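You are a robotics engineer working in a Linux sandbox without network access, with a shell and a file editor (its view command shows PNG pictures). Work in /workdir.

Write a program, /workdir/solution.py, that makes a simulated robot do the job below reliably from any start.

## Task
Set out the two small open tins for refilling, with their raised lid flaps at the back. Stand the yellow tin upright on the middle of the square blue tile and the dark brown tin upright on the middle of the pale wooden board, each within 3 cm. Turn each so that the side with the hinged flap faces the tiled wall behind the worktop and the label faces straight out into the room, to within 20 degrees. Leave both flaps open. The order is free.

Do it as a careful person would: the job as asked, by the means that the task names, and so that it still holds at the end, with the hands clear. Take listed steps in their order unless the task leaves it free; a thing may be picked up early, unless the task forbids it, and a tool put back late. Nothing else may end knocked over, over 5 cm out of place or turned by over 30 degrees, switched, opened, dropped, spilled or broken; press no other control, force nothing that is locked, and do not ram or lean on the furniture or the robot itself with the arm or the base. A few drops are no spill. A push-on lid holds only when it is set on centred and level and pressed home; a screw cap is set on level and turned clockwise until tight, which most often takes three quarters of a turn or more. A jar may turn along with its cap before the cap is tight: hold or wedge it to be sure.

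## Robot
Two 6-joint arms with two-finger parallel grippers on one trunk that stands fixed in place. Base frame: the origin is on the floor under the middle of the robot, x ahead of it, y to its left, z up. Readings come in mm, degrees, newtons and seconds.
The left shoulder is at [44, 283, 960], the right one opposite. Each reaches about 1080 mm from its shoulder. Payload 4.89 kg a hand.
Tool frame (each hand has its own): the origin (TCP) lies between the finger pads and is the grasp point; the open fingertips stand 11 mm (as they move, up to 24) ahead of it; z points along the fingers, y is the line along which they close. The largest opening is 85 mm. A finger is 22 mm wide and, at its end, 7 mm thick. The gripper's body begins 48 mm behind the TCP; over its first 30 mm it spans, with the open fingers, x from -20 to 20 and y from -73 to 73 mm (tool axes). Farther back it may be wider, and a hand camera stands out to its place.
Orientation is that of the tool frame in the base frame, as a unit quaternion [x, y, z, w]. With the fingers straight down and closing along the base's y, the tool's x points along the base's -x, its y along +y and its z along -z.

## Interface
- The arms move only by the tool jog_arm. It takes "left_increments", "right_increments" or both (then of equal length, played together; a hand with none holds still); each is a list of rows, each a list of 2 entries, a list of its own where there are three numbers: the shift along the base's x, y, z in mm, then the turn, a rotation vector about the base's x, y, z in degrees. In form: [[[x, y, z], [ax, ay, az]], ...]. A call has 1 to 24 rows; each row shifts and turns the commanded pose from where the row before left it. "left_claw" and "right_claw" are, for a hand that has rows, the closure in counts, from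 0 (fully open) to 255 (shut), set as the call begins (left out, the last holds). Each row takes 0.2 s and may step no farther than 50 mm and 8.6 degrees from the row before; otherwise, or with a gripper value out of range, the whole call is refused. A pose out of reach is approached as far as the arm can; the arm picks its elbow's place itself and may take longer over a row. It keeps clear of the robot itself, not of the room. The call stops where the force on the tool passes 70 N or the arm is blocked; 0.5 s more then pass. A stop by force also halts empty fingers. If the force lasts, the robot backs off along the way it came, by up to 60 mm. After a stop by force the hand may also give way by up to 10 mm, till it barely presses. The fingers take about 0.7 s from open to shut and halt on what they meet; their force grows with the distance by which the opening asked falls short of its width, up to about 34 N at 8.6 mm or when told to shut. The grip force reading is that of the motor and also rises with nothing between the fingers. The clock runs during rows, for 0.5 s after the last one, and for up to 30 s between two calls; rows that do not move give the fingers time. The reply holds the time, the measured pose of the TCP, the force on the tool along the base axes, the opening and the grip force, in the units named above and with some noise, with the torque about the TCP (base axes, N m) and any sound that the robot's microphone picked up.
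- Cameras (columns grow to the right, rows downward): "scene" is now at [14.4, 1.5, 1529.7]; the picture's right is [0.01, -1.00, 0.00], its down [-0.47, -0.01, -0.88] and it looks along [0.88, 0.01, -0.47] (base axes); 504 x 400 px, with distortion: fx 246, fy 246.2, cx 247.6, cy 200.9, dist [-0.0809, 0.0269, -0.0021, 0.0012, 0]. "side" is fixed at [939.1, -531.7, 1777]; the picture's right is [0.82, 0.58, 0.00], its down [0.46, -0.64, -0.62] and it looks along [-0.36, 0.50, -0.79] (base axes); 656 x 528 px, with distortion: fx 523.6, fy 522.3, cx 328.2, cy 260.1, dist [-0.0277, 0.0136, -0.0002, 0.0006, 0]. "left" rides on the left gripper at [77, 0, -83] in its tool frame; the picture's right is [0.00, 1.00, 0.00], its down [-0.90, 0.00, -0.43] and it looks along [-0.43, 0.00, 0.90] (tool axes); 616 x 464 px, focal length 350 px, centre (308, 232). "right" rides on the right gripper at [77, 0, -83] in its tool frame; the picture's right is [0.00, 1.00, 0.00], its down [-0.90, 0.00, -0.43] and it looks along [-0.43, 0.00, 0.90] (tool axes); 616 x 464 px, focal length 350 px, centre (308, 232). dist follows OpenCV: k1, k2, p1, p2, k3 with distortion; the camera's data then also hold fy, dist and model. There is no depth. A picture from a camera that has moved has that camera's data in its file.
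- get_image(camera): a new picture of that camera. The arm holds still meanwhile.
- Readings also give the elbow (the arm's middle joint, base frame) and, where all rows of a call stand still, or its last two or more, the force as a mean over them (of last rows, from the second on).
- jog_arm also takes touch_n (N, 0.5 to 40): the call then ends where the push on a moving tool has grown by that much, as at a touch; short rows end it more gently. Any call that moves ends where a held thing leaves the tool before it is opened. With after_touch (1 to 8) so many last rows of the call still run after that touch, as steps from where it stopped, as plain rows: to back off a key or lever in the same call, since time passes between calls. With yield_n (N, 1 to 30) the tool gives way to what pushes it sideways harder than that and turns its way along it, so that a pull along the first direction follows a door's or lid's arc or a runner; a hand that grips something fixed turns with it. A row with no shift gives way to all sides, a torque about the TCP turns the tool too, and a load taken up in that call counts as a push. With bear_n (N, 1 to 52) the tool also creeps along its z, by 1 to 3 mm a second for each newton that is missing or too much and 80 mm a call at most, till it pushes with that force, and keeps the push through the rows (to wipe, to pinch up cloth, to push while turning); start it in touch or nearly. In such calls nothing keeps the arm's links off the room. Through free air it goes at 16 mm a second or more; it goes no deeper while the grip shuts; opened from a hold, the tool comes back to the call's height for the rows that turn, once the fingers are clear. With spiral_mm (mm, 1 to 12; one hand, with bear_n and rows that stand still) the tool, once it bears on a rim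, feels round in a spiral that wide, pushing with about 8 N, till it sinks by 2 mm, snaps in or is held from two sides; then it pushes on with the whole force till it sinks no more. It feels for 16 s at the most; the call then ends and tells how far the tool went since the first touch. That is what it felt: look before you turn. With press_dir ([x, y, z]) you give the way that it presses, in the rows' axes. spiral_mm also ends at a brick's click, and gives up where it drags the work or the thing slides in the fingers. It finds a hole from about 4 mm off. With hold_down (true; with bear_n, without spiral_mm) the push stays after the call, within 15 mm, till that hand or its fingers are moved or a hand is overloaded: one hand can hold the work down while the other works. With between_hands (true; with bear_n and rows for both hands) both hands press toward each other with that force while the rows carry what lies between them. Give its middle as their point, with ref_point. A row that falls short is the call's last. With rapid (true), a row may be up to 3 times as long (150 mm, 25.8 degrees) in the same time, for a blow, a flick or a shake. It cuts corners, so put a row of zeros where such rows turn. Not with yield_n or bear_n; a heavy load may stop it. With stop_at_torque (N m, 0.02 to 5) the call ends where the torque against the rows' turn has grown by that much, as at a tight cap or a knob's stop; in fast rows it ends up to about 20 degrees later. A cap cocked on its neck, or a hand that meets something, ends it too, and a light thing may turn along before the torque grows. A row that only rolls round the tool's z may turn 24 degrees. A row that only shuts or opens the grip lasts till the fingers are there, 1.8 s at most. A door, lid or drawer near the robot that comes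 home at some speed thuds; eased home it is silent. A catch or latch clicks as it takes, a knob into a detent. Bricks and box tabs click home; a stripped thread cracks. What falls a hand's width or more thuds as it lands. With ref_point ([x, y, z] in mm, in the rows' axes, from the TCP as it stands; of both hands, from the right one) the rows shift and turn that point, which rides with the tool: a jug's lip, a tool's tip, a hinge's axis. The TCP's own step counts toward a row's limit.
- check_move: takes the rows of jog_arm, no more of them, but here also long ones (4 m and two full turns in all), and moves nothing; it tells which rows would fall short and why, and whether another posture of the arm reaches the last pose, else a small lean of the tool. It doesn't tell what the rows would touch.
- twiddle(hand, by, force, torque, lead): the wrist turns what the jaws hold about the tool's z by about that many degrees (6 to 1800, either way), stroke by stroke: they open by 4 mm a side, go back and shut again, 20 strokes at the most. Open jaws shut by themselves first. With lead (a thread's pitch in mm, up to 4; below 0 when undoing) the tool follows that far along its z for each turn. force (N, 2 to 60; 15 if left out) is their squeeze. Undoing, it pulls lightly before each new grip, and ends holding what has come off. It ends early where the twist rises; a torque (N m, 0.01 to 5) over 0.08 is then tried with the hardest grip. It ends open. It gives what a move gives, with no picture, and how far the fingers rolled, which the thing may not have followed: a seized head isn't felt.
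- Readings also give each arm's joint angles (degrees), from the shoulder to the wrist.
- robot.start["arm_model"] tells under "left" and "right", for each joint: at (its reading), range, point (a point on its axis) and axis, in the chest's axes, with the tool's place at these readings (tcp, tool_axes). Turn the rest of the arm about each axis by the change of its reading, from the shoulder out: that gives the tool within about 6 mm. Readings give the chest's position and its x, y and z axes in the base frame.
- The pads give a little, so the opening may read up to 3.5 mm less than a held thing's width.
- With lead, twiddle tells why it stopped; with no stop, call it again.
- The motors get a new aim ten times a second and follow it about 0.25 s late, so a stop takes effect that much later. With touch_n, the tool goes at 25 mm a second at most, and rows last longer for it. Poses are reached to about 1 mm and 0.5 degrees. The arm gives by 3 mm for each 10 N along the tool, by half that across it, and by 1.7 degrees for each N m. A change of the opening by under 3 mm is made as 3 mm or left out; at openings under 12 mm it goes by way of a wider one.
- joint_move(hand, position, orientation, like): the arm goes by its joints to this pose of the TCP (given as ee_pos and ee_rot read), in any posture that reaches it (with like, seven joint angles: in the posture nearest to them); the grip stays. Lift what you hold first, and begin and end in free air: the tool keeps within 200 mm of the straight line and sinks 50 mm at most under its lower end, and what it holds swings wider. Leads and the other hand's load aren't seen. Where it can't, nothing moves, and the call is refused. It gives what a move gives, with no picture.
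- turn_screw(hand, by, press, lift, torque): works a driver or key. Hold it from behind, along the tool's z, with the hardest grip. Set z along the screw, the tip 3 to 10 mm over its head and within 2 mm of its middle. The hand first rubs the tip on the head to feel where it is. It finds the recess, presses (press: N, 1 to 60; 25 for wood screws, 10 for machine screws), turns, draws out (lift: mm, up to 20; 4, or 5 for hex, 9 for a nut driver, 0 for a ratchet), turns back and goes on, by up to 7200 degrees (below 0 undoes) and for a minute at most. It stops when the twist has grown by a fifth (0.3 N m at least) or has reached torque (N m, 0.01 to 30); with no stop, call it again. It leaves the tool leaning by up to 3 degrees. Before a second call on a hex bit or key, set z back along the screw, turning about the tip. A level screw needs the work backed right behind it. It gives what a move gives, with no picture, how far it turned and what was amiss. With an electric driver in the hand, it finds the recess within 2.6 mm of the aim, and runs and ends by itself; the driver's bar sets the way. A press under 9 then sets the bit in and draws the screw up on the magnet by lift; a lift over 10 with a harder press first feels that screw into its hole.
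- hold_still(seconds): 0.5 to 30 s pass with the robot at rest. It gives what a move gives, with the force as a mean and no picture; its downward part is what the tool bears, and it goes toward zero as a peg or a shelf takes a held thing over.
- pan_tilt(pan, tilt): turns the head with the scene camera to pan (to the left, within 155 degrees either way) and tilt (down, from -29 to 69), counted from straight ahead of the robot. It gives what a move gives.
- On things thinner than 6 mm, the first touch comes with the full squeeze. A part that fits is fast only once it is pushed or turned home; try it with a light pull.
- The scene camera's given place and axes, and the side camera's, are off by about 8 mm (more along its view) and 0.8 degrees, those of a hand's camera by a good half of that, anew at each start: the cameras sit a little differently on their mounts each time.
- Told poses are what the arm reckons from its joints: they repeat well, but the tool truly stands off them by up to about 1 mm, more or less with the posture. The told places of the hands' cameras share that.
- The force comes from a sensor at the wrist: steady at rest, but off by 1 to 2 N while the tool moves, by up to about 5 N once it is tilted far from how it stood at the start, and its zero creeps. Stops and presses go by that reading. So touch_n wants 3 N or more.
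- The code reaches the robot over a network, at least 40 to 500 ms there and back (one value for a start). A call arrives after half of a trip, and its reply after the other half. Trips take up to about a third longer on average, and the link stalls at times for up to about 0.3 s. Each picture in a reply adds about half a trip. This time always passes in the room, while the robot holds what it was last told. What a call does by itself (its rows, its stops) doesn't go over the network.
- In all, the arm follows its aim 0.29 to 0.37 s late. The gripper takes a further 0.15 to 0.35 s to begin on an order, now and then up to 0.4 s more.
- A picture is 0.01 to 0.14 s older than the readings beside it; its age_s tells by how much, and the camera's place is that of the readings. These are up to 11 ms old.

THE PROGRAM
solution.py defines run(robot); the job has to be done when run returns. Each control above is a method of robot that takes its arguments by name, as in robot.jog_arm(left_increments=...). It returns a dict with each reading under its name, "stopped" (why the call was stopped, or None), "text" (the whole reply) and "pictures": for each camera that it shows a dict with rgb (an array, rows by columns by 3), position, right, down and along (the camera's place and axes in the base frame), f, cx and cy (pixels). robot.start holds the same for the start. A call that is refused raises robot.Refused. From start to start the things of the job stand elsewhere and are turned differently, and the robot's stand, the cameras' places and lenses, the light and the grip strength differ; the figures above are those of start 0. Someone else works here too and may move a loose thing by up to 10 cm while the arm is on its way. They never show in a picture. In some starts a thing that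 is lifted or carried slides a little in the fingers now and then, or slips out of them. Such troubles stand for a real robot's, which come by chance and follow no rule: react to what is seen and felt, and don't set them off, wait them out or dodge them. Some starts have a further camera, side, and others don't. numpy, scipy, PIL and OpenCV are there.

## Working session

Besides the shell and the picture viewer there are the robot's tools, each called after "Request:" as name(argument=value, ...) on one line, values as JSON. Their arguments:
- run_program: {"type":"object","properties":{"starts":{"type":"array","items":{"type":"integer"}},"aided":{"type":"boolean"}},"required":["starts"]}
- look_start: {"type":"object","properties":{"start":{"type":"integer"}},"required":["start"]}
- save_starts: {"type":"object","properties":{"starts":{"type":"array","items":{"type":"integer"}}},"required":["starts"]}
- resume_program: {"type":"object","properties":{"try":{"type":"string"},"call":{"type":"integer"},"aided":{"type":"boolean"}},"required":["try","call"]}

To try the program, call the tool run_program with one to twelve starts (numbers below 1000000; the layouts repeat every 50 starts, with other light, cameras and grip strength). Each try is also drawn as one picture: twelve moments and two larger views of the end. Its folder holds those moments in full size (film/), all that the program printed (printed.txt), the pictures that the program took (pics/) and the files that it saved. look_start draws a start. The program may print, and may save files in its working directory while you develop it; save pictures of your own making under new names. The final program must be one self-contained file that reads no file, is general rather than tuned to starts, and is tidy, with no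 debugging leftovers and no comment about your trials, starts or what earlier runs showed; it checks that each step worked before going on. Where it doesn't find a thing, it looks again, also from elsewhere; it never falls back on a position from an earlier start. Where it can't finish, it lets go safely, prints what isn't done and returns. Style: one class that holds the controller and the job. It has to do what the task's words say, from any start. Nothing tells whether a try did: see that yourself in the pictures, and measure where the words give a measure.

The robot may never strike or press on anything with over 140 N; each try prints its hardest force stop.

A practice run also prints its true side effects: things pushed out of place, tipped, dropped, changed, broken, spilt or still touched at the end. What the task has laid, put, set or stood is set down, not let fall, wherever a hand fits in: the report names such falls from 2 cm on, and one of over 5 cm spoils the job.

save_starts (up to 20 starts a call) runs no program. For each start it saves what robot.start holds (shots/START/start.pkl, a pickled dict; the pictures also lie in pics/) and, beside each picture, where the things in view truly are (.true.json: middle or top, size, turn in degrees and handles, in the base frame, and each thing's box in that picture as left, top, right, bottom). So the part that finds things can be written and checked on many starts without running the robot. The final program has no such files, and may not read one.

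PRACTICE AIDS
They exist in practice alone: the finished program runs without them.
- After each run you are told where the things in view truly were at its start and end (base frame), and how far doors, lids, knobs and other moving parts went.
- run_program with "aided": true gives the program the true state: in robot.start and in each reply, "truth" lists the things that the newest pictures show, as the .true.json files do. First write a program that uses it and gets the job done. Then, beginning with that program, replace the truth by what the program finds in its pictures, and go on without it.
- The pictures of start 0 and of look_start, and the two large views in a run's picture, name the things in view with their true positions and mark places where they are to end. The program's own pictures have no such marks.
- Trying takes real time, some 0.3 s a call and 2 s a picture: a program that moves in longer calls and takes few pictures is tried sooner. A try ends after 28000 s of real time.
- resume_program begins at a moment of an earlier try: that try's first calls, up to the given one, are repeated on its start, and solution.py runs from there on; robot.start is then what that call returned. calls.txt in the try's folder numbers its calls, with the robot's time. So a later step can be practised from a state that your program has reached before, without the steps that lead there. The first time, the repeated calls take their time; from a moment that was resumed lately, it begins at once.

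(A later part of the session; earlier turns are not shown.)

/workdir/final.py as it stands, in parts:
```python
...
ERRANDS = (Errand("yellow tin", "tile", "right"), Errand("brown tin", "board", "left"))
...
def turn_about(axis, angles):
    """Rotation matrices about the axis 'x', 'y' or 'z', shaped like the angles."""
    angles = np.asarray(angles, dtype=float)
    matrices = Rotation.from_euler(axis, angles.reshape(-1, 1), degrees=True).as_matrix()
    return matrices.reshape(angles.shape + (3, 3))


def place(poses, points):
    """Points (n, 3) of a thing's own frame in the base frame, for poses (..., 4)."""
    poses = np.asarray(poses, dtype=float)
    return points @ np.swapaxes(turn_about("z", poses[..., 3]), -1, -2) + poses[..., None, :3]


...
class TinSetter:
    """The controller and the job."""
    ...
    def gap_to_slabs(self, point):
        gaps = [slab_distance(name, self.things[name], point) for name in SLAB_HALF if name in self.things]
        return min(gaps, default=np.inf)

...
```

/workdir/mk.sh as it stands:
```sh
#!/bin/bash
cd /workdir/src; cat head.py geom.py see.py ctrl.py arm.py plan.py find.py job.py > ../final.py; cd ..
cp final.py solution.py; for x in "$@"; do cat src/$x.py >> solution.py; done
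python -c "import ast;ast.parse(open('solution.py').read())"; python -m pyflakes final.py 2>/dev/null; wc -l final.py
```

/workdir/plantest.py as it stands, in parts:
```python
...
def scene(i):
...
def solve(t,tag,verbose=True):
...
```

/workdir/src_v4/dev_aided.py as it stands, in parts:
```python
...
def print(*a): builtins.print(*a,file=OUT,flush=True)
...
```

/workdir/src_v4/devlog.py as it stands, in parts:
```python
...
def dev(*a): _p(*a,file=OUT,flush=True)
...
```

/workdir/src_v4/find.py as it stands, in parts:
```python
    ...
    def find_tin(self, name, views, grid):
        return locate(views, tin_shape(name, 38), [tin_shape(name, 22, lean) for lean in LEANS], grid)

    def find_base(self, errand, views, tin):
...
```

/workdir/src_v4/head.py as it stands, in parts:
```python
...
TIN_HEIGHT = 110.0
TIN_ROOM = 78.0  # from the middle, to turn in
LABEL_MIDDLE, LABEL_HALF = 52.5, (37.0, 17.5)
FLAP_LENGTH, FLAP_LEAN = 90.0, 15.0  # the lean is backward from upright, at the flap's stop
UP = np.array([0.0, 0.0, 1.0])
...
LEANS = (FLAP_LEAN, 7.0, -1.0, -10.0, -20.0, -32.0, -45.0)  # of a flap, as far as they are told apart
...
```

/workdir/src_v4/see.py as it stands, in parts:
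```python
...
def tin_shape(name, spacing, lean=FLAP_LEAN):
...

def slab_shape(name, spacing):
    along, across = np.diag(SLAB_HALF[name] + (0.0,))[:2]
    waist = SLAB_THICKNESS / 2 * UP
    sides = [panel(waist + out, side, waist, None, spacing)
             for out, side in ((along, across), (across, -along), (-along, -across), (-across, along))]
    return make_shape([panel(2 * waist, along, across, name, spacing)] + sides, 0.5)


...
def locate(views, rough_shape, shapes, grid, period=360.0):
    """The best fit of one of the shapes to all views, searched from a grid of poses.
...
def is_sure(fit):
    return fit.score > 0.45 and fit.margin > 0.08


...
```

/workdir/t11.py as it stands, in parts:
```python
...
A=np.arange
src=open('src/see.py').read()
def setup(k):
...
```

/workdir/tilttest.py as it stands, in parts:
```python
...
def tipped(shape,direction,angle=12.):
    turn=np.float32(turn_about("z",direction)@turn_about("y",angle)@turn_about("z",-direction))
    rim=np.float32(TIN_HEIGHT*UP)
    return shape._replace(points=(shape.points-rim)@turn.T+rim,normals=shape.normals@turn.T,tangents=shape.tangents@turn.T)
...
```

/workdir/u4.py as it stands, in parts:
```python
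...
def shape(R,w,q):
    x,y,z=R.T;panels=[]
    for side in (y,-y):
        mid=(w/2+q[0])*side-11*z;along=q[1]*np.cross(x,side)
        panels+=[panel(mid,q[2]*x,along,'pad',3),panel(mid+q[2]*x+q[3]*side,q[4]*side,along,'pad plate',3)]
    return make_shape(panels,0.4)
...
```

```bash
cd /workdir && python - <<'EOF'
s=open('src/see.py').read()
s=s.replace('''def slab_shape(name, spacing):''','''def tipped(shape, direction):
    """A tin's shape as it leans off a slab's edge in this direction; the middle of its rim keeps its place."""
    turn = np.float32(turn_about("z", direction) @ turn_about("y", EDGE_TILT) @ turn_about("z", -direction))
    rim = np.float32(TIN_HEIGHT * UP)
    return shape._replace(points=(shape.points - rim) @ turn.T + rim, normals=shape.normals @ turn.T,
                          tangents=shape.tangents @ turn.T)


def slab_shape(name, spacing):''')
open('src/see.py','w').write(s)
s=open('src/head.py').read()
s=s.replace('''TIN_ROOM = 78.0  # from the middle, to turn in
''','''TIN_ROOM = 78.0  # from the middle, to turn in
EDGE_TILT = 12.0  # of a tin that stands partly on a slab
''')
open('src/head.py','w').write(s)
s=open('src/find.py').read()
s=s.replace('''        return locate(views, tin_shape(name, 38), [tin_shape(name, 22, lean) for lean in LEANS], grid)
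''','''        """The best fit of an upright tin or, failing a sure one, of a tin that leans."""
        rough, shapes = tin_shape(name, 38), [tin_shape(name, 22, lean) for lean in LEANS]
        upright = locate(views, rough, shapes, grid)
        if is_sure(upright):
            return upright
        leaning = locate(views, rough, [tipped(shapes[0], direction) for direction in range(0, 360, 45)], grid)
        return max(upright, leaning, key=lambda fit: fit.score)
''')
open('src/find.py','w').write(s)
open('src/dev_edge.py','w').write('''

# ---- forced mishap: the first carry of each hand ends with the tin on the slab's edge
_carry=TinSetter.carry;_S={'done':set()}
def carry(self,hand,grip,route):
    gaps=np.array([self.gap_to_slabs(p) for p in route])
    k=int(abs(self.robot.start['left_ee_pos'][0])*10+(hand=='left')*2)%4
    want=(42,34,24,12)[k]
    if hand in _S['done'] or gaps[0]<want or gaps.min()>want: return _carry(self,hand,grip,route)
    _S['done'].add(hand)
    i=int(np.argmax(gaps<=want));f=(gaps[i-1]-want)/(gaps[i-1]-gaps[i])
    _carry(self,hand,grip,np.vstack([route[:i],route[i-1]+f*(route[i]-route[i-1])]))
    dev('MISHAP',hand,want);return False
TinSetter.carry=carry
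''')
EOF
./mk.sh devlog dev_edge
```

```text
887 final.py
```

Request:
run_program(starts=[4,2,14,7,10,12,5,8], aided=true)

```text
start 4: the program ran to its end; ended at 270 s after 153 calls; force stops 0; side effects: none; picture: runs/020_start4/film.png
truly, at the start (base frame, mm): kitchen caddy middle [752.0, 219.0, 955.0], turned 81.0 degrees; floured board middle [860.0, 20.0, 906.0], turned -180.0 degrees; kitchen caddy middle [927.0, -395.0, 955.0], turned -100.0 degrees; tile trivet middle [858.0, -207.0, 906.0], turned -119.0 degrees; kitchen caddy lid middle [693.0, 228.0, 1056.0], turned to 105.0 degrees (shut 0.0, open 105.0); gas cooker oven lamp button middle [659.0, -555.0, 822.0], slid to -0.0 (shut 0.0, open 4.0)
truly, at the end (base frame, mm): kitchen caddy middle [855.0, 17.0, 967.0], turned -90.0 degrees; floured board middle [860.0, 20.0, 906.0], turned 180.0 degrees; kitchen caddy middle [858.0, -214.0, 967.0], turned -91.0 degrees; tile trivet middle [858.0, -207.0, 906.0], turned -119.0 degrees
truly, parts that move: kitchen caddy lid turns from 0 (shut) to 105 (open) degrees: 105 at the start, 105 to 105 on the way, 105 at the end; gas cooker oven lamp button slides from 0 (shut) to 4 (open) mm: -0 at the start, -0 to -0 on the way, -0 at the end; capsule coffee machine brew lever turns from -24 (shut) to 24 (open) degrees: -24 at the start, -24 to -24 on the way, -24 at the end; capsule coffee machine power button slides from 0 (shut) to 4 (open) mm: -0 at the start, -0 to -0 on the way, -0 at the end; kitchen caddy lid turns from 0 (shut) to 105 (open) degrees: 105 at the start, 105 to 105 on the way, 105 at the end; kitchen caddy lid turns from 0 (shut) to 105 (open) degrees: 105 at the start, 105 to 105 on the way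, 105 at the end; gas cooker large ring knob turns from 0 (shut) to 160 (open) degrees: 0 at the start, 0 to 0 on the way, 0 at the end; gas cooker second ring knob turns from 0 (shut) to 160 (open) degrees: 0 at the start, 0 to 0 on the way, 0 at the end
The yellow tin did not arrive in the fingers; looking again.
The brown tin did not arrive in the fingers; looking again.
Done: the yellow tin stands on the tile.
Done: the brown tin stands on the board.

start 2: the program ran to its end; ended at 291 s after 153 calls; force stops 0; side effects: none; picture: runs/020_start2/film.png
truly, at the start (base frame, mm): kitchen caddy middle [665.0, 400.0, 955.0], turned -43.0 degrees; floured board middle [788.0, 10.0, 906.0], turned -179.0 degrees; kitchen caddy middle [696.0, -380.0, 955.0], turned -172.0 degrees; tile trivet middle [886.0, -376.0, 906.0], turned 72.0 degrees; kitchen caddy lid middle [704.0, -439.0, 1056.0], turned to 105.0 degrees (shut 0.0, open 105.0); kitchen caddy lid middle [705.0, 443.0, 1056.0], turned to 105.0 degrees (shut 0.0, open 105.0); capsule coffee machine brew lever middle [863.0, 311.0, 1123.0], turned to -24.0 degrees (shut -24.0, open 24.0); gas cooker oven lamp button middle [559.0, -555.0, 822.0], slid to -0.0 (shut 0.0, open 4.0); capsule coffee machine lid middle [941.0, 345.0, 1187.0], turned to -0.0 degrees (shut 0.0, open 80.0); gas cooker large ring knob middle [552.0, -640.0, 834.0], turned to 0.0 degrees (shut 0.0, open 160.0)
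truly, at the end (base frame, mm): kitchen caddy middle [788.0, 8.0, 967.0], turned -90.0 degrees; floured board middle [788.0, 10.0, 906.0], turned -179.0 degrees; kitchen caddy middle [892.0, -381.0, 967.0], turned -90.0 degrees; tile trivet middle [886.0, -376.0, 906.0], turned 72.0 degrees; capsule coffee machine brew lever middle [863.0, 311.0, 1123.0], turned to -24.0 degrees (shut -24.0, open 24.0); capsule coffee machine lid middle [941.0, 345.0, 1187.0], turned to -0.0 degrees (shut 0.0, open 80.0)
truly, parts that move: kitchen caddy lid turns from 0 (shut) to 105 (open) degrees: 105 at the start, 105 to 105 on the way, 105 at the end; kitchen caddy lid turns from 0 (shut) to 105 (open) degrees: 105 at the start, 105 to 105 on the way, 105 at the end; capsule coffee machine brew lever turns from -24 (shut) to 24 (open) degrees: -24 at the start, -24 to -24 on the way, -24 at the end; gas cooker oven lamp button slides from 0 (shut) to 4 (open) mm: -0 at the start, -0 to -0 on the way, -0 at the end; capsule coffee machine lid turns from 0 (shut) to 80 (open) degrees: -0 at the start, -0 to -0 on the way, -0 at the end; gas cooker large ring knob turns from 0 (shut) to 160 (open) degrees: 0 at the start, 0 to 0 on the way, 0 at the end; capsule coffee machine power button slides from 0 (shut) to 4 (open) mm: -0 at the start, -0 to -0 on the way, -0 at the end; microwave time dial turns from 0 (shut) to 330 (open) degrees: 0 at the start, 0 to 0 on the way, 0 at the end
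The yellow tin did not arrive in the fingers; looking again.
The hand did not meet the yellow tin where it was seen; looking again.
The brown tin did not arrive in the fingers; looking again.
Done: the yellow tin stands on the tile.
Done: the brown tin stands on the board.

start 14: the program ran to its end; ended at 263 s after 128 calls; force stops 0; side effects: none; picture: runs/020_start14/film.png
truly, at the start (base frame, mm): kitchen caddy middle [777.0, 239.0, 955.0], turned -153.0 degrees; floured board middle [860.0, -30.0, 906.0], turned 180.0 degrees; kitchen caddy middle [797.0, -455.0, 955.0], turned -119.0 degrees; tile trivet middle [924.0, -251.0, 906.0], turned -100.0 degrees; kitchen caddy lid middle [804.0, 186.0, 1056.0], turned to 105.0 degrees (shut 0.0, open 105.0); kitchen caddy lid middle [848.0, -484.0, 1056.0], turned to 105.0 degrees (shut 0.0, open 105.0); capsule coffee machine brew lever middle [963.0, 261.0, 1123.0], turned to -24.0 degrees (shut -24.0, open 24.0)
truly, at the end (base frame, mm): kitchen caddy middle [859.0, -34.0, 967.0], turned -89.0 degrees; floured board middle [860.0, -30.0, 906.0], turned 180.0 degrees; kitchen caddy middle [915.0, -258.0, 967.0], turned -92.0 degrees; tile trivet middle [924.0, -251.0, 906.0], turned -100.0 degrees
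truly, parts that move: kitchen caddy lid turns from 0 (shut) to 105 (open) degrees: 105 at the start, 105 to 105 on the way, 105 at the end; kitchen caddy lid turns from 0 (shut) to 105 (open) degrees: 105 at the start, 105 to 105 on the way, 105 at the end; capsule coffee machine brew lever turns from -24 (shut) to 24 (open) degrees: -24 at the start, -24 to -24 on the way, -24 at the end; kitchen caddy lid turns from 0 (shut) to 105 (open) degrees: 105 at the start, 104.9 to 105 on the way, 105 at the end; capsule coffee machine power button slides from 0 (shut) to 4 (open) mm: -0 at the start, -0 to -0 on the way, -0 at the end; capsule coffee machine lid turns from 0 (shut) to 80 (open) degrees: -0 at the start, -0 to -0 on the way, -0 at the end; microwave time dial turns from 0 (shut) to 330 (open) degrees: 0 at the start, 0 to 0 on the way, 0 at the end; gas cooker large ring knob turns from 0 (shut) to 160 (open) degrees: -0 at the start, -0 to -0 on the way, -0 at the end
The yellow tin did not arrive in the fingers; looking again.
The brown tin did not arrive in the fingers; looking again.
Done: the yellow tin stands on the tile.
Done: the brown tin stands on the board.

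start 7: the program ran to its end; ended at 362 s after 169 calls; force stops 0; side effects: none; picture: runs/020_start7/film.png
truly, at the start (base frame, mm): kitchen caddy middle [755.0, 323.0, 955.0], turned -14.0 degrees; floured board middle [860.0, 20.0, 906.0], turned 180.0 degrees; kitchen caddy middle [954.0, -323.0, 955.0], turned 5.0 degrees; tile trivet middle [928.0, -169.0, 906.0], turned 179.0 degrees; kitchen caddy lid middle [770.0, 380.0, 1056.0], turned to 105.0 degrees (shut 0.0, open 105.0)
truly, at the end (base frame, mm): kitchen caddy middle [858.0, 13.0, 967.0], turned -89.0 degrees; floured board middle [860.0, 20.0, 906.0], turned 180.0 degrees; kitchen caddy middle [930.0, -168.0, 967.0], turned -91.0 degrees; tile trivet middle [928.0, -169.0, 906.0], turned 179.0 degrees
truly, parts that move: kitchen caddy lid turns from 0 (shut) to 105 (open) degrees: 105 at the start, 105 to 105 on the way, 105 at the end; capsule coffee machine brew lever turns from -24 (shut) to 24 (open) degrees: -24 at the start, -24 to -24 on the way, -24 at the end; capsule coffee machine power button slides from 0 (shut) to 4 (open) mm: -0 at the start, -0 to -0 on the way, -0 at the end; capsule coffee machine lid turns from 0 (shut) to 80 (open) degrees: -0 at the start, -0 to -0 on the way, -0 at the end; microwave time dial turns from 0 (shut) to 330 (open) degrees: 0 at the start, 0 to 0 on the way, 0 at the end; kitchen caddy lid turns from 0 (shut) to 105 (open) degrees: 105 at the start, 105 to 105 on the way, 105 at the end; gas stop cock lever turns from 90 (shut) to 0 (open) degrees: 0 at the start, 0 to 0 on the way, 0 at the end; kitchen caddy lid turns from 0 (shut) to 105 (open) degrees: 105 at the start, 105 to 105 on the way, 105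 at the end
The yellow tin did not arrive in the fingers; looking again.
The brown tin did not arrive in the fingers; looking again.
Done: the yellow tin stands on the tile.
Done: the brown tin stands on the board.

start 10: the program ran to its end; ended at 273 s after 146 calls; force stops 0; side effects: none; picture: runs/020_start10/film.png
truly, at the start (base frame, mm): kitchen caddy middle [750.0, 322.0, 955.0], turned 145.0 degrees; floured board middle [860.0, 20.0, 906.0], turned 180.0 degrees; kitchen caddy middle [899.0, -453.0, 955.0], turned 112.0 degrees; tile trivet middle [920.0, -276.0, 906.0], turned 96.0 degrees; kitchen caddy lid middle [716.0, 273.0, 1056.0], turned to 105.0 degrees (shut 0.0, open 105.0); kitchen caddy lid middle [844.0, -476.0, 1056.0], turned to 105.0 degrees (shut 0.0, open 105.0)
truly, at the end (base frame, mm): kitchen caddy middle [852.0, 20.0, 967.0], turned -90.0 degrees; floured board middle [860.0, 20.0, 906.0], turned -180.0 degrees; kitchen caddy middle [919.0, -272.0, 967.0], turned -91.0 degrees; tile trivet middle [920.0, -276.0, 906.0], turned 96.0 degrees
truly, parts that move: kitchen caddy lid turns from 0 (shut) to 105 (open) degrees: 105 at the start, 105 to 105 on the way, 105 at the end; kitchen caddy lid turns from 0 (shut) to 105 (open) degrees: 105 at the start, 105 to 105 on the way, 105 at the end; kitchen caddy lid turns from 0 (shut) to 105 (open) degrees: 105 at the start, 101.6 to 105 on the way, 101.7 at the end; capsule coffee machine brew lever turns from -24 (shut) to 24 (open) degrees: -24 at the start, -24 to -24 on the way, -24 at the end; capsule coffee machine power button slides from 0 (shut) to 4 (open) mm: -0 at the start, -0 to -0 on the way, -0 at the end; microwave time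 dial turns from 0 (shut) to 330 (open) degrees: 0 at the start, 0 to 0 on the way, 0 at the end; capsule coffee machine lid turns from 0 (shut) to 80 (open) degrees: -0 at the start, -0 to -0 on the way, -0 at the end; kitchen caddy lid turns from 0 (shut) to 105 (open) degrees: 105 at the start, 105 to 105 on the way, 105 at the end
The yellow tin did not arrive in the fingers; looking again.
The brown tin did not arrive in the fingers; looking again.
Done: the yellow tin stands on the tile.
Done: the brown tin stands on the board.

start 12: the program ran to its end; ended at 274 s after 147 calls; force stops 0; side effects: none; picture: runs/020_start12/film.png
truly, at the start (base frame, mm): kitchen caddy middle [727.0, 311.0, 955.0], turned -132.0 degrees; floured board middle [810.0, -30.0, 906.0], turned 180.0 degrees; kitchen caddy middle [864.0, -418.0, 955.0], turned 95.0 degrees; tile trivet middle [732.0, -238.0, 906.0], turned 101.0 degrees; kitchen caddy lid middle [771.0, 271.0, 1056.0], turned to 105.0 degrees (shut 0.0, open 105.0); capsule coffee machine brew lever middle [913.0, 261.0, 1123.0], turned to -24.0 degrees (shut -24.0, open 24.0); capsule coffee machine power button middle [921.0, 327.0, 1128.0], slid to -0.0 (shut 0.0, open 4.0); kitchen caddy lid middle [805.0, -424.0, 1056.0], turned to 105.0 degrees (shut 0.0, open 105.0); capsule coffee machine lid middle [991.0, 295.0, 1187.0], turned to -0.0 degrees (shut 0.0, open 80.0); microwave time dial middle [881.0, 476.0, 1048.0], turned to 0.0 degrees (shut 0.0, open 330.0)
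truly, at the end (base frame, mm): kitchen caddy middle [809.0, -33.0, 967.0], turned -90.0 degrees; floured board middle [810.0, -30.0, 906.0], turned 180.0 degrees; kitchen caddy middle [729.0, -240.0, 967.0], turned -90.0 degrees; tile trivet middle [732.0, -238.0, 906.0], turned 101.0 degrees; kitchen caddy lid middle [788.0, -240.0, 1068.0], turned to 104.7 degrees (shut 0.0, open 105.0); capsule coffee machine brew lever middle [913.0, 261.0, 1123.0], turned to -24.0 degrees (shut -24.0, open 24.0); capsule coffee machine power button middle [921.0, 327.0, 1128.0], slid to -0.0 (shut 0.0, open 4.0)
truly, parts that move: kitchen caddy lid turns from 0 (shut) to 105 (open) degrees: 105 at the start, 105 to 105 on the way, 105 at the end; capsule coffee machine brew lever turns from -24 (shut) to 24 (open) degrees: -24 at the start, -24 to -24 on the way, -24 at the end; capsule coffee machine power button slides from 0 (shut) to 4 (open) mm: -0 at the start, -0 to -0 on the way, -0 at the end; kitchen caddy lid turns from 0 (shut) to 105 (open) degrees: 105 at the start, 105 to 105 on the way, 105 at the end; capsule coffee machine lid turns from 0 (shut) to 80 (open) degrees: -0 at the start, -0 to -0 on the way, -0 at the end; microwave time dial turns from 0 (shut) to 330 (open) degrees: 0 at the start, 0 to 0 on the way, 0 at the end; gas cooker oven lamp button slides from 0 (shut) to 4 (open) mm: -0 at the start, -0 to -0 on the way, -0 at the end; gas stop cock lever turns from 90 (shut) to 0 (open) degrees: 0 at the start, 0 to 0 on the way, 0 at the end
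The yellow tin did not arrive in the fingers; looking again.
The brown tin did not arrive in the fingers; looking again.
Done: the yellow tin stands on the tile.
Done: the brown tin stands on the board.

start 5: the program ran to its end; ended at 238 s after 125 calls; force stops 0; side effects: none; picture: runs/020_start5/film.png
truly, at the start (base frame, mm): kitchen caddy middle [815.0, 341.0, 955.0], turned -43.0 degrees; floured board middle [903.0, -10.0, 906.0], turned 158.0 degrees; kitchen caddy middle [990.0, -371.0, 955.0], turned 178.0 degrees; tile trivet middle [802.0, -370.0, 906.0], turned 179.0 degrees
truly, at the end (base frame, mm): kitchen caddy middle [893.0, -8.0, 967.0], turned -90.0 degrees; floured board middle [903.0, -10.0, 906.0], turned 158.0 degrees; kitchen caddy middle [797.0, -376.0, 967.0], turned -89.0 degrees; tile trivet middle [802.0, -370.0, 906.0], turned 179.0 degrees; kitchen caddy lid middle [857.0, -374.0, 1068.0], turned to 105.0 degrees (shut 0.0, open 105.0)
truly, parts that move: kitchen caddy lid turns from 0 (shut) to 105 (open) degrees: 105 at the start, 104.7 to 105 on the way, 105 at the end; capsule coffee machine brew lever turns from -24 (shut) to 24 (open) degrees: -24 at the start, -24 to -24 on the way, -24 at the end; capsule coffee machine power button slides from 0 (shut) to 4 (open) mm: -0 at the start, -0 to -0 on the way, -0 at the end; capsule coffee machine lid turns from 0 (shut) to 80 (open) degrees: -0 at the start, -0 to -0 on the way, -0 at the end; microwave time dial turns from 0 (shut) to 330 (open) degrees: 0 at the start, 0 to 0 on the way, 0 at the end; microwave start button slides from 0 (shut) to 2 (open) mm: -0 at the start, -0 to -0 on the way, -0 at the end; gas stop cock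 lever turns from 90 (shut) to 0 (open) degrees: 0 at the start, 0 to 0 on the way, 0 at the end; gas cooker large ring knob turns from 0 (shut) to 160 (open) degrees: -0 at the start, -0 to -0 on the way, -0 at the end
The yellow tin did not arrive in the fingers; looking again.
The brown tin did not arrive in the fingers; looking again.
Done: the yellow tin stands on the tile.
Done: the brown tin stands on the board.

start 8: the program ran to its end; ended at 240 s after 135 calls; force stops 0; side effects: none; picture: runs/020_start8/film.png
truly, at the start (base frame, mm): kitchen caddy middle [821.0, 230.0, 955.0], turned 7.0 degrees; floured board middle [860.0, 20.0, 906.0], turned 180.0 degrees; kitchen caddy middle [784.0, -420.0, 955.0], turned 49.0 degrees; tile trivet middle [845.0, -188.0, 906.0], turned 73.0 degrees; kitchen caddy lid middle [739.0, -381.0, 1056.0], turned to 105.0 degrees (shut 0.0, open 105.0); gas cooker oven lamp button middle [659.0, -555.0, 822.0], slid to -0.0 (shut 0.0, open 4.0)
truly, at the end (base frame, mm): kitchen caddy middle [865.0, 27.0, 967.0], turned -89.0 degrees; floured board middle [860.0, 20.0, 906.0], turned 180.0 degrees; kitchen caddy middle [841.0, -191.0, 967.0], turned -91.0 degrees; tile trivet middle [845.0, -188.0, 906.0], turned 73.0 degrees
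truly, parts that move: kitchen caddy lid turns from 0 (shut) to 105 (open) degrees: 105 at the start, 105 to 105 on the way, 105 at the end; gas cooker oven lamp button slides from 0 (shut) to 4 (open) mm: -0 at the start, -0 to -0 on the way, -0 at the end; kitchen caddy lid turns from 0 (shut) to 105 (open) degrees: 105 at the start, 105 to 105 on the way, 105 at the end; kitchen caddy lid turns from 0 (shut) to 105 (open) degrees: 105 at the start, 105 to 105 on the way, 105 at the end; capsule coffee machine brew lever turns from -24 (shut) to 24 (open) degrees: -24 at the start, -24 to -24 on the way, -24 at the end; capsule coffee machine power button slides from 0 (shut) to 4 (open) mm: -0 at the start, -0 to -0 on the way, -0 at the end; capsule coffee machine lid turns from 0 (shut) to 80 (open) degrees: -0 at the start, -0 to -0 on the way, -0 at the end; microwave time dial turns from 0 (shut) to 330 (open) degrees: 0 at the start, 0 to 0 on the way, 0 at the end
The yellow tin did not arrive in the fingers; looking again.
The brown tin did not arrive in the fingers; looking again.
Done: the yellow tin stands on the tile.
Done: the brown tin stands on the board.
```

```bash
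cd /workdir && for s in 4 2 14 7 10 12 5 8; do echo -n "$s: "; grep -o ', [0-9]*)' runs/020_start$s/dev.txt | sort | uniq -c | tr '\n' ' '; echo; done; grep 'CHECK\|PLAN\|MISHAP\|CARRY\|RAISE\|fit .* tin' runs/020_start7/dev.txt | cut -c1-170; cat plantest.py
```

```text
4:      38 , 0)       4 , 8)       2 , 9) 
2:      49 , 0)       3 , 7)       4 , 8) 
14:      35 , 0)       5 , 7)       4 , 8) 
7:      40 , 0)       4 , 8)       4 , 9) 
10:      33 , 0)       5 , 7)       6 , 8) 
12:      43 , 0)       3 , 11)       4 , 8) 
5:      34 , 0)       4 , 7)       2 , 8) 
8:      40 , 0)       8 , 7) 
      fit brown tin 1 64350 [752. 318. 906.  77.] 15.0 s 0.82 m 0.22 w 0.82
      fit brown tin 2 64350 [752. 319. 906.  77.] 15.0 s 0.82 m 0.22 w 0.81
      fit brown tin 2 1 [754. 320. 900.  77.] 15.0 s 0.82 m 0.82 w 0.80
      fit yellow tin 1 64350 [ 955. -319.  906.   96.] 15.0 s 0.71 m 0.04 w 0.71
      fit yellow tin 1 64350 [ 940. -321.  906.   95.] 15.0 s 0.63 m 0.14 w 0.65
      fit yellow tin 2 64350 [ 955. -321.  906.   96.] 15.0 s 0.74 m 0.07 w 0.71
      fit yellow tin 2 64350 [ 958. -321.  906.   97.] 15.0 s 0.56 m 0.08 w 0.58
      fit yellow tin 2 64350 [ 953. -322.  906.   96.] 15.0 s 0.82 m 0.22 w 0.77
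      fit yellow tin 2 1 [ 957. -320.  900.   96.] 15.0 s 0.81 m 0.81 w 0.77
CHECK yellow tin it stands 157 mm from the middle and is turned by 96 degrees [ 956.8  -319.89  900.     96.  ] [ 929.99 -165.23  900.     -1.2 ] 15.0
PLAN yellow tin (16, array([-44.,   0.,  80.]), array([-0.  , -0.38, -0.92]), array([ 823., -320.,  937.,    0.]))
      fit yellow tin 1 9801 [ 955. -323.  900.   95.] 15.0 s 0.75 m 0.20 w 0.75
CARRY True
      fit yellow tin 1 9801 [ 821. -321.  900.   -1.] 15.0 s 0.81 m 0.23 w 0.81
      fit yellow tin 1 64350 [ 823. -316.  906.    1.] 15.0 s 0.89 m 0.31 w 0.89
      fit yellow tin 2 64350 [ 822. -317.  906.    1.] 15.0 s 0.90 m 0.33 w 0.89
      fit yellow tin 2 1 [ 827. -318.  900.    1.] 15.0 s 0.90 m 0.90 w 0.89
CHECK yellow tin it stands 186 mm from the middle and is turned by 1 degrees [ 827.46 -317.69  900.      1.2 ] [ 934.51 -165.14  900.     -1.2 ] 15.0
PLAN yellow tin (16, array([  6., -52.,  80.]), array([ 0.38,  0.  , -0.92]), array([ 935., -165.,  937.,    0.]))
      fit yellow tin 1 9801 [ 823. -319.  900.   -0.] 15.0 s 0.71 m 0.34 w 0.71
CARRY True
MISHAP right 42
      fit yellow tin 1 9801 [ 789. -259.  900.    1.] 15.0 s 0.46 m 0.14 w 0.46
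      fit yellow tin 1 64350 [ 806. -258.  906.    5.] 15.0 s 0.67 m 0.06 w 0.67
      fit yellow tin 1 64350 [ 803. -258.  906.    2.] 15.0 s 0.78 m 0.18 w 0.80
      fit yellow tin 2 64350 [ 804. -258.  906.    4.] 15.0 s 0.68 m 0.08 w 0.67
      fit yellow tin 2 64350 [ 802. -258.  906.    3.] 15.0 s 0.79 m 0.18 w 0.80
      fit yellow tin 2 1 [ 811. -258.  900.    2.] 15.0 s 0.66 m 0.66 w 0.64
CHECK yellow tin it stands 155 mm from the middle and is turned by 2 degrees [ 811.21 -258.33  900.      2.05] [ 933.65 -163.53  900.     -0.68] 15.0
PLAN yellow tin (20, array([  6., -52.,  80.]), array([ 0.38,  0.  , -0.92]), array([ 934., -164.,  937.,   -0.]))
      fit yellow tin 1 9801 [ 789. -258.  900.    2.] 15.0 s 0.44 m 0.16 w 0.44
CARRY True
      fit yellow tin 1 9801 [ 957. -168.  912.   -4.] 15.0 s 0.68 m 0.38 w 0.68
      fit yellow tin 1 64350 [ 972. -159.  906.   -4.] 15.0 s 0.88 m 0.34 w 0.88
      fit yellow tin 2 64350 [ 967. -162.  906.   -4.] 15.0 s 0.86 m 0.33 w 0.83
      fit yellow tin 2 1 [ 962. -163.  912.   -4.] 15.0 s 0.89 m 0.89 w 0.88
CHECK yellow tin it stands 34 mm from the middle and is turned by 4 degrees [ 961.91 -163.43  912.     -3.6 ] [ 928.5  -166.97  900.     -0.69] 15.0
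PLAN yellow tin (20, array([  6., -52.,  80.]), array([ 0.38,  0.  , -0.92]), array([ 929., -167.,  937.,   -0.]))
      fit yellow tin 1 9801 [ 956. -166.  912.   -5.] 15.0 s 0.66 m 0.38 w 0.66
CARRY True
      fit yellow tin 1 9801 [ 931. -167.  912.   -1.] 15.0 s 0.69 m 0.25 w 0.69
      fit yellow tin 1 64350 [ 943. -160.  906.    0.] 15.0 s 0.83 m 0.32 w 0.83
      fit yellow tin 2 64350 [ 940. -163.  906.    0.] 15.0 s 0.83 m 0.32 w 0.82
      fit yellow tin 2 1 [ 934. -164.  912.    0.] 15.0 s 0.85 m 0.85 w 0.84
CHECK yellow tin None [ 934.24 -164.17  912.      0.  ] [ 932.24 -167.2   900.     -1.2 ] 15.0
      fit brown tin 1 64350 [750. 318. 906.  77.] 15.0 s 0.80 m 0.20 w 0.80
      fit brown tin 2 64350 [751. 319. 906.  77.] 15.0 s 0.81 m 0.22 w 0.80
      fit brown tin 2 1 [754. 321. 900.  76.] 15.0 s 0.82 m 0.82 w 0.81
CHECK brown tin it stands 321 mm from the middle and is turned by 76 degrees [754.26 320.78 900.    76.21] [858.2   17.49 900.     0.  ] 15.0
PLAN brown tin (16, array([ 6., 52., 78.]), array([ 0.26,  0.  , -0.97]), array([858.,  17., 937.,   0.]))
      fit brown tin 1 9801 [756. 325. 900.  77.] 15.0 s 0.61 m 0.24 w 0.61
CARRY True
MISHAP left 24
      fit brown tin 1 9801 [788. 157. 900.  39.] 15.0 s 0.41 m 0.17 w 0.41
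      fit brown tin 1 64350 [782. 152. 906.  37.] 15.0 s 0.63 m 0.22 w 0.63
      fit brown tin 2 64350 [780. 152. 906.  37.] 15.0 s 0.62 m 0.21 w 0.61
      fit brown tin 2 1 [785. 153. 900.  37.] 15.0 s 0.61 m 0.61 w 0.59
CHECK brown tin it stands 155 mm from the middle and is turned by 37 degrees [784.58 152.94 900.    36.51] [858.56  17.06 900.     0.  ] 15.0
PLAN brown tin (16, array([-44.,   0.,  78.]), array([-0.  , -0.26, -0.97]), array([859.,  17., 937.,  -0.]))
      fit brown tin 1 9801 [783. 154. 900.  34.] 15.0 s 0.45 m 0.15 w 0.45
CARRY True
      fit brown tin 1 9801 [859.  10. 912.   1.] 15.0 s 0.67 m 0.19 w 0.67
      fit brown tin 1 64350 [862.   7. 906.   2.] 15.0 s 0.70 m 0.25 w 0.70
      fit brown tin 2 64350 [862.  10. 906.   2.] 15.0 s 0.76 m 0.28 w 0.70
      fit brown tin 2 1 [858.  10. 912.   1.] 15.0 s 0.76 m 0.76 w 0.68
CHECK brown tin None [857.61  10.47 912.     1.22] [859.22  16.73 900.     0.  ] 15.0
      fit yellow tin 1 64350 [ 943. -160.  906.    0.] 15.0 s 0.85 m 0.31 w 0.85
      fit yellow tin 2 64350 [ 940. -163.  906.    0.] 15.0 s 0.85 m 0.29 w 0.84
      fit yellow tin 2 1 [ 935. -165.  912.    0.] 15.0 s 0.87 m 0.87 w 0.86
CHECK yellow tin None [ 935.09 -164.97  912.      0.  ] [ 930.7  -167.24  900.     -0.59] 15.0
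import json,pickle,time,sys,types
from final import *
np.set_printoptions(precision=1,suppress=True,linewidth=200)
def scene(i):
    th=[];front=None
    for c in('scene','side'):
        try: things=json.load(open(f'shots/{i}/pics/000_{c}.true.json'))['things']
        except FileNotFoundError: continue
        for x in things:
            if 'lamp' in x['name']: front=x['centre'][0]+26
            if 'lever' in x['name']: front=x['centre'][0]-278
            if 'size' in x and c=='scene': th.append(x)
    t=TinSetter(types.SimpleNamespace(start=pickle.load(open(f'shots/{i}/start.pkl','rb'))))
    t.front=front or 685;t.wall_heading=0
    P=lambda x,o:np.array([x['centre'][0],x['centre'][1],900,wrap(x['yaw']+o)])
    t.things={'brown tin':P(th[0],90),'board':P(th[1],0),'yellow tin':P(th[2],90),'tile':P(th[3],0)}
    return t
def desc(g): return 'p%s lean %.0f'%(g[0].round(),np.degrees(np.arccos(-g[1][2,2])))
def solve(t,tag,verbose=True):
    worst=0;n=0
    for e in ERRANDS:
        for k in range(4):
            t0=time.time();p=t.plan(e);dt=time.time()-t0
            if p is None: print(tag,t.front,e.tin,t.things[e.tin],'NO PLAN',t.goal(e));break
            end=p.route[-1].copy();end[2]=t.foot_height(end);end[3]=wrap(end[3]);n+=1;worst=max(worst,p.cost)
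            if verbose: print(tag,t.front,e.tin,t.things[e.tin],'->',end.round(),'cost %.0f'%p.cost,desc(p.grip),len(p.route),'legs',len(list(t.legs(p.route))),'%.1fs'%dt)
            t.things[e.tin]=end
            if not t.misplacement(e):break
    return n,worst
if __name__=='__main__':
    for i in range(30): solve(scene(i),i)
```

```bash
cd /workdir && grep -A32 'MISHAP right' runs/020_start2/dev.txt | cut -c1-170
```

```text
MISHAP right 42
    jog_arm right 9 {'touch_n': 4} t 43.5 [721.2, -383.1, 988.7] F [-0.4, 0.4, -0.6] w 2.8 STOP stopped in row 8 (right hand): the force on the tool changed by as much as
    jog_arm right 3 {'right_claw': 135} t 45.4 [721.4, -383.0, 988.7] F [-0.24, 0.02, -0.5] w 40.0 
    jog_arm right 4 {} t 46.9 [720.8, -382.9, 1046.2] F [-0.8, -0.2, 0.0] w 40.0 
    pic 5 ('kitc', [665.0, 400.0, 955.0], -43.0, 0) ('kitc', [759.0, -383.0, 962.0], -91.0, 7)
      fit yellow tin 1 9801 [ 761. -378.  900.    1.] 15.0 s 0.60 m 0.37 w 0.60
    jog_arm right 5 {} t 48.9 [721.0, -383.1, 1164.8] F [-0.3, -0.2, -0.5] w 40.0 
The yellow tin did not arrive in the fingers; looking again.
    jog_arm right 15 {'right_claw': 0} t 52.6 [579.9, -300.0, 1379.6] F [-1.0, -1.3, 0.7] w 85.2 
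    pic 6 ('kitc', [665.0, 400.0, 955.0], -43.0, 0) ('kitc', [759.0, -383.0, 962.0], -91.0, 7)
      mount [2.   3.13 1.59]
      fit worktop front 1 1953 [ 588. -205.  900.   -1.] None s 0.92 m 0.58 w 0.92
      fit yellow tin 1 64350 [ 754. -387.  906.   -1.] 15.0 s 0.71 m 0.24 w 0.71
    jog_arm right 4 {} t 55.0 [623.6, -387.3, 1260.5] F [-0.6, -0.1, 0.7] w 85.2 
    pic 7 ('kitc', [665.0, 400.0, 955.0], -43.0, 0) ('kitc', [759.0, -383.0, 962.0], -91.0, 7)
      fit yellow tin 2 64350 [ 754. -386.  906.   -1.] 15.0 s 0.70 m 0.20 w 0.69
      fit tile 2 35100 [ 881. -382.  900.   70.] None s 0.38 m 0.22 w 0.19
    jog_arm right 8 {} t 58.6 [647.9, -460.8, 1259.6] F [-0.8, 0.2, 0.2] w 85.2 
    pic 8
      fit yellow tin 2 64350 [ 755. -384.  906.    1.] 15.0 s 0.68 m 0.09 w 0.67
      fit tile 2 35100 [ 887. -384.  900.   74.] None s 0.56 m 0.22 w 0.46
      fit yellow tin 2 1 [ 759. -383.  900.    1.] 15.0 s 0.66 m 0.66 w 0.65
CHECK yellow tin it stands 128 mm from the middle and is turned by 2 degrees [ 758.99 -383.03  900.      1.19] [ 887.4  -383.69  900.     73.7 ] 15.0
PLAN yellow tin (7, array([-44.,   0.,  78.]), array([ 0.,  0., -1.]), array([ 887., -384.,  937.,   -1.]))
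    jog_arm right 22 {'right_claw': 135} t 65.2 [716.2, -383.4, 1164.5] F [-0.6, -0.3, 0.5] w 40.8 
    jog_arm right 5 {} t 66.9 [714.8, -384.2, 1046.2] F [0.1, 0.2, 0.1] w 40.8 
    pic 9 ('kitc', [665.0, 400.0, 955.0], -43.0, 0) ('kitc', [764.0, -321.0, 955.0], -101.0, 0)
      fit yellow tin 1 9801 [ 763. -323.  900.  -11.] 15.0 s 0.62 m 0.23 w 0.62
The hand did not meet the yellow tin where it was seen; looking again.
    jog_arm right 5 {} t 68.9 [714.8, -384.3, 1165.0] F [0.1, 0.3, -0.5] w 40.8 
    jog_arm right 13 {'right_claw': 0} t 72.2 [580.2, -299.9, 1379.2] F [-1.4, -0.3, 0.4] w 84.8 
    pic 10 ('kitc', [665.0, 400.0, 955.0], -43.0, 0) ('kitc', [764.0, -321.0, 955.0], -101.0, 0)
      mount [2.22 2.76 0.96]
```

```bash
cd /workdir && nproc && cat > stress.py <<'EOF'
from plantest import *
from multiprocessing import Pool
import io,contextlib
def one(a):
    i,seed=a
    rng=np.random.default_rng(1000*i+seed);t=scene(i)
    for e in ERRANDS:
        for _ in range(200):
            d=rng.uniform(40,100);b=rng.uniform(0,2*np.pi)
            p=t.things[e.tin]+[d*np.cos(b),d*np.sin(b),0,rng.uniform(-25,25)]
            lim=t.front+(330 if e.hand=='right' else 160)
            if t.front+55<p[0]<lim and t.gap_to_slabs(p)>55 and p[1]>-480: t.things[e.tin]=p;break
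    s=io.StringIO()
    with contextlib.redirect_stdout(s): n,w=solve(t,f'{i}/{seed}',False)
    return n,w,s.getvalue()
if __name__=='__main__':
    R=Pool().map(one,[(i,s) for i in range(30) for s in range(12)])
    print(len(R),np.bincount([r[0] for r in R]),np.percentile([r[1] for r in R],[50,75,90,97,100]))
    print(''.join(r[2] for r in R))
EOF
OMP_NUM_THREADS=1 timeout 560 python stress.py
```

```text
2
360 [  0   0 301  59] [23.2 39.6 70.9 73.8 97.4]
```

```bash
cd /workdir && ./mk.sh devlog && awk 'length>120' final.py | wc -l
```

```text
887 final.py
0
```

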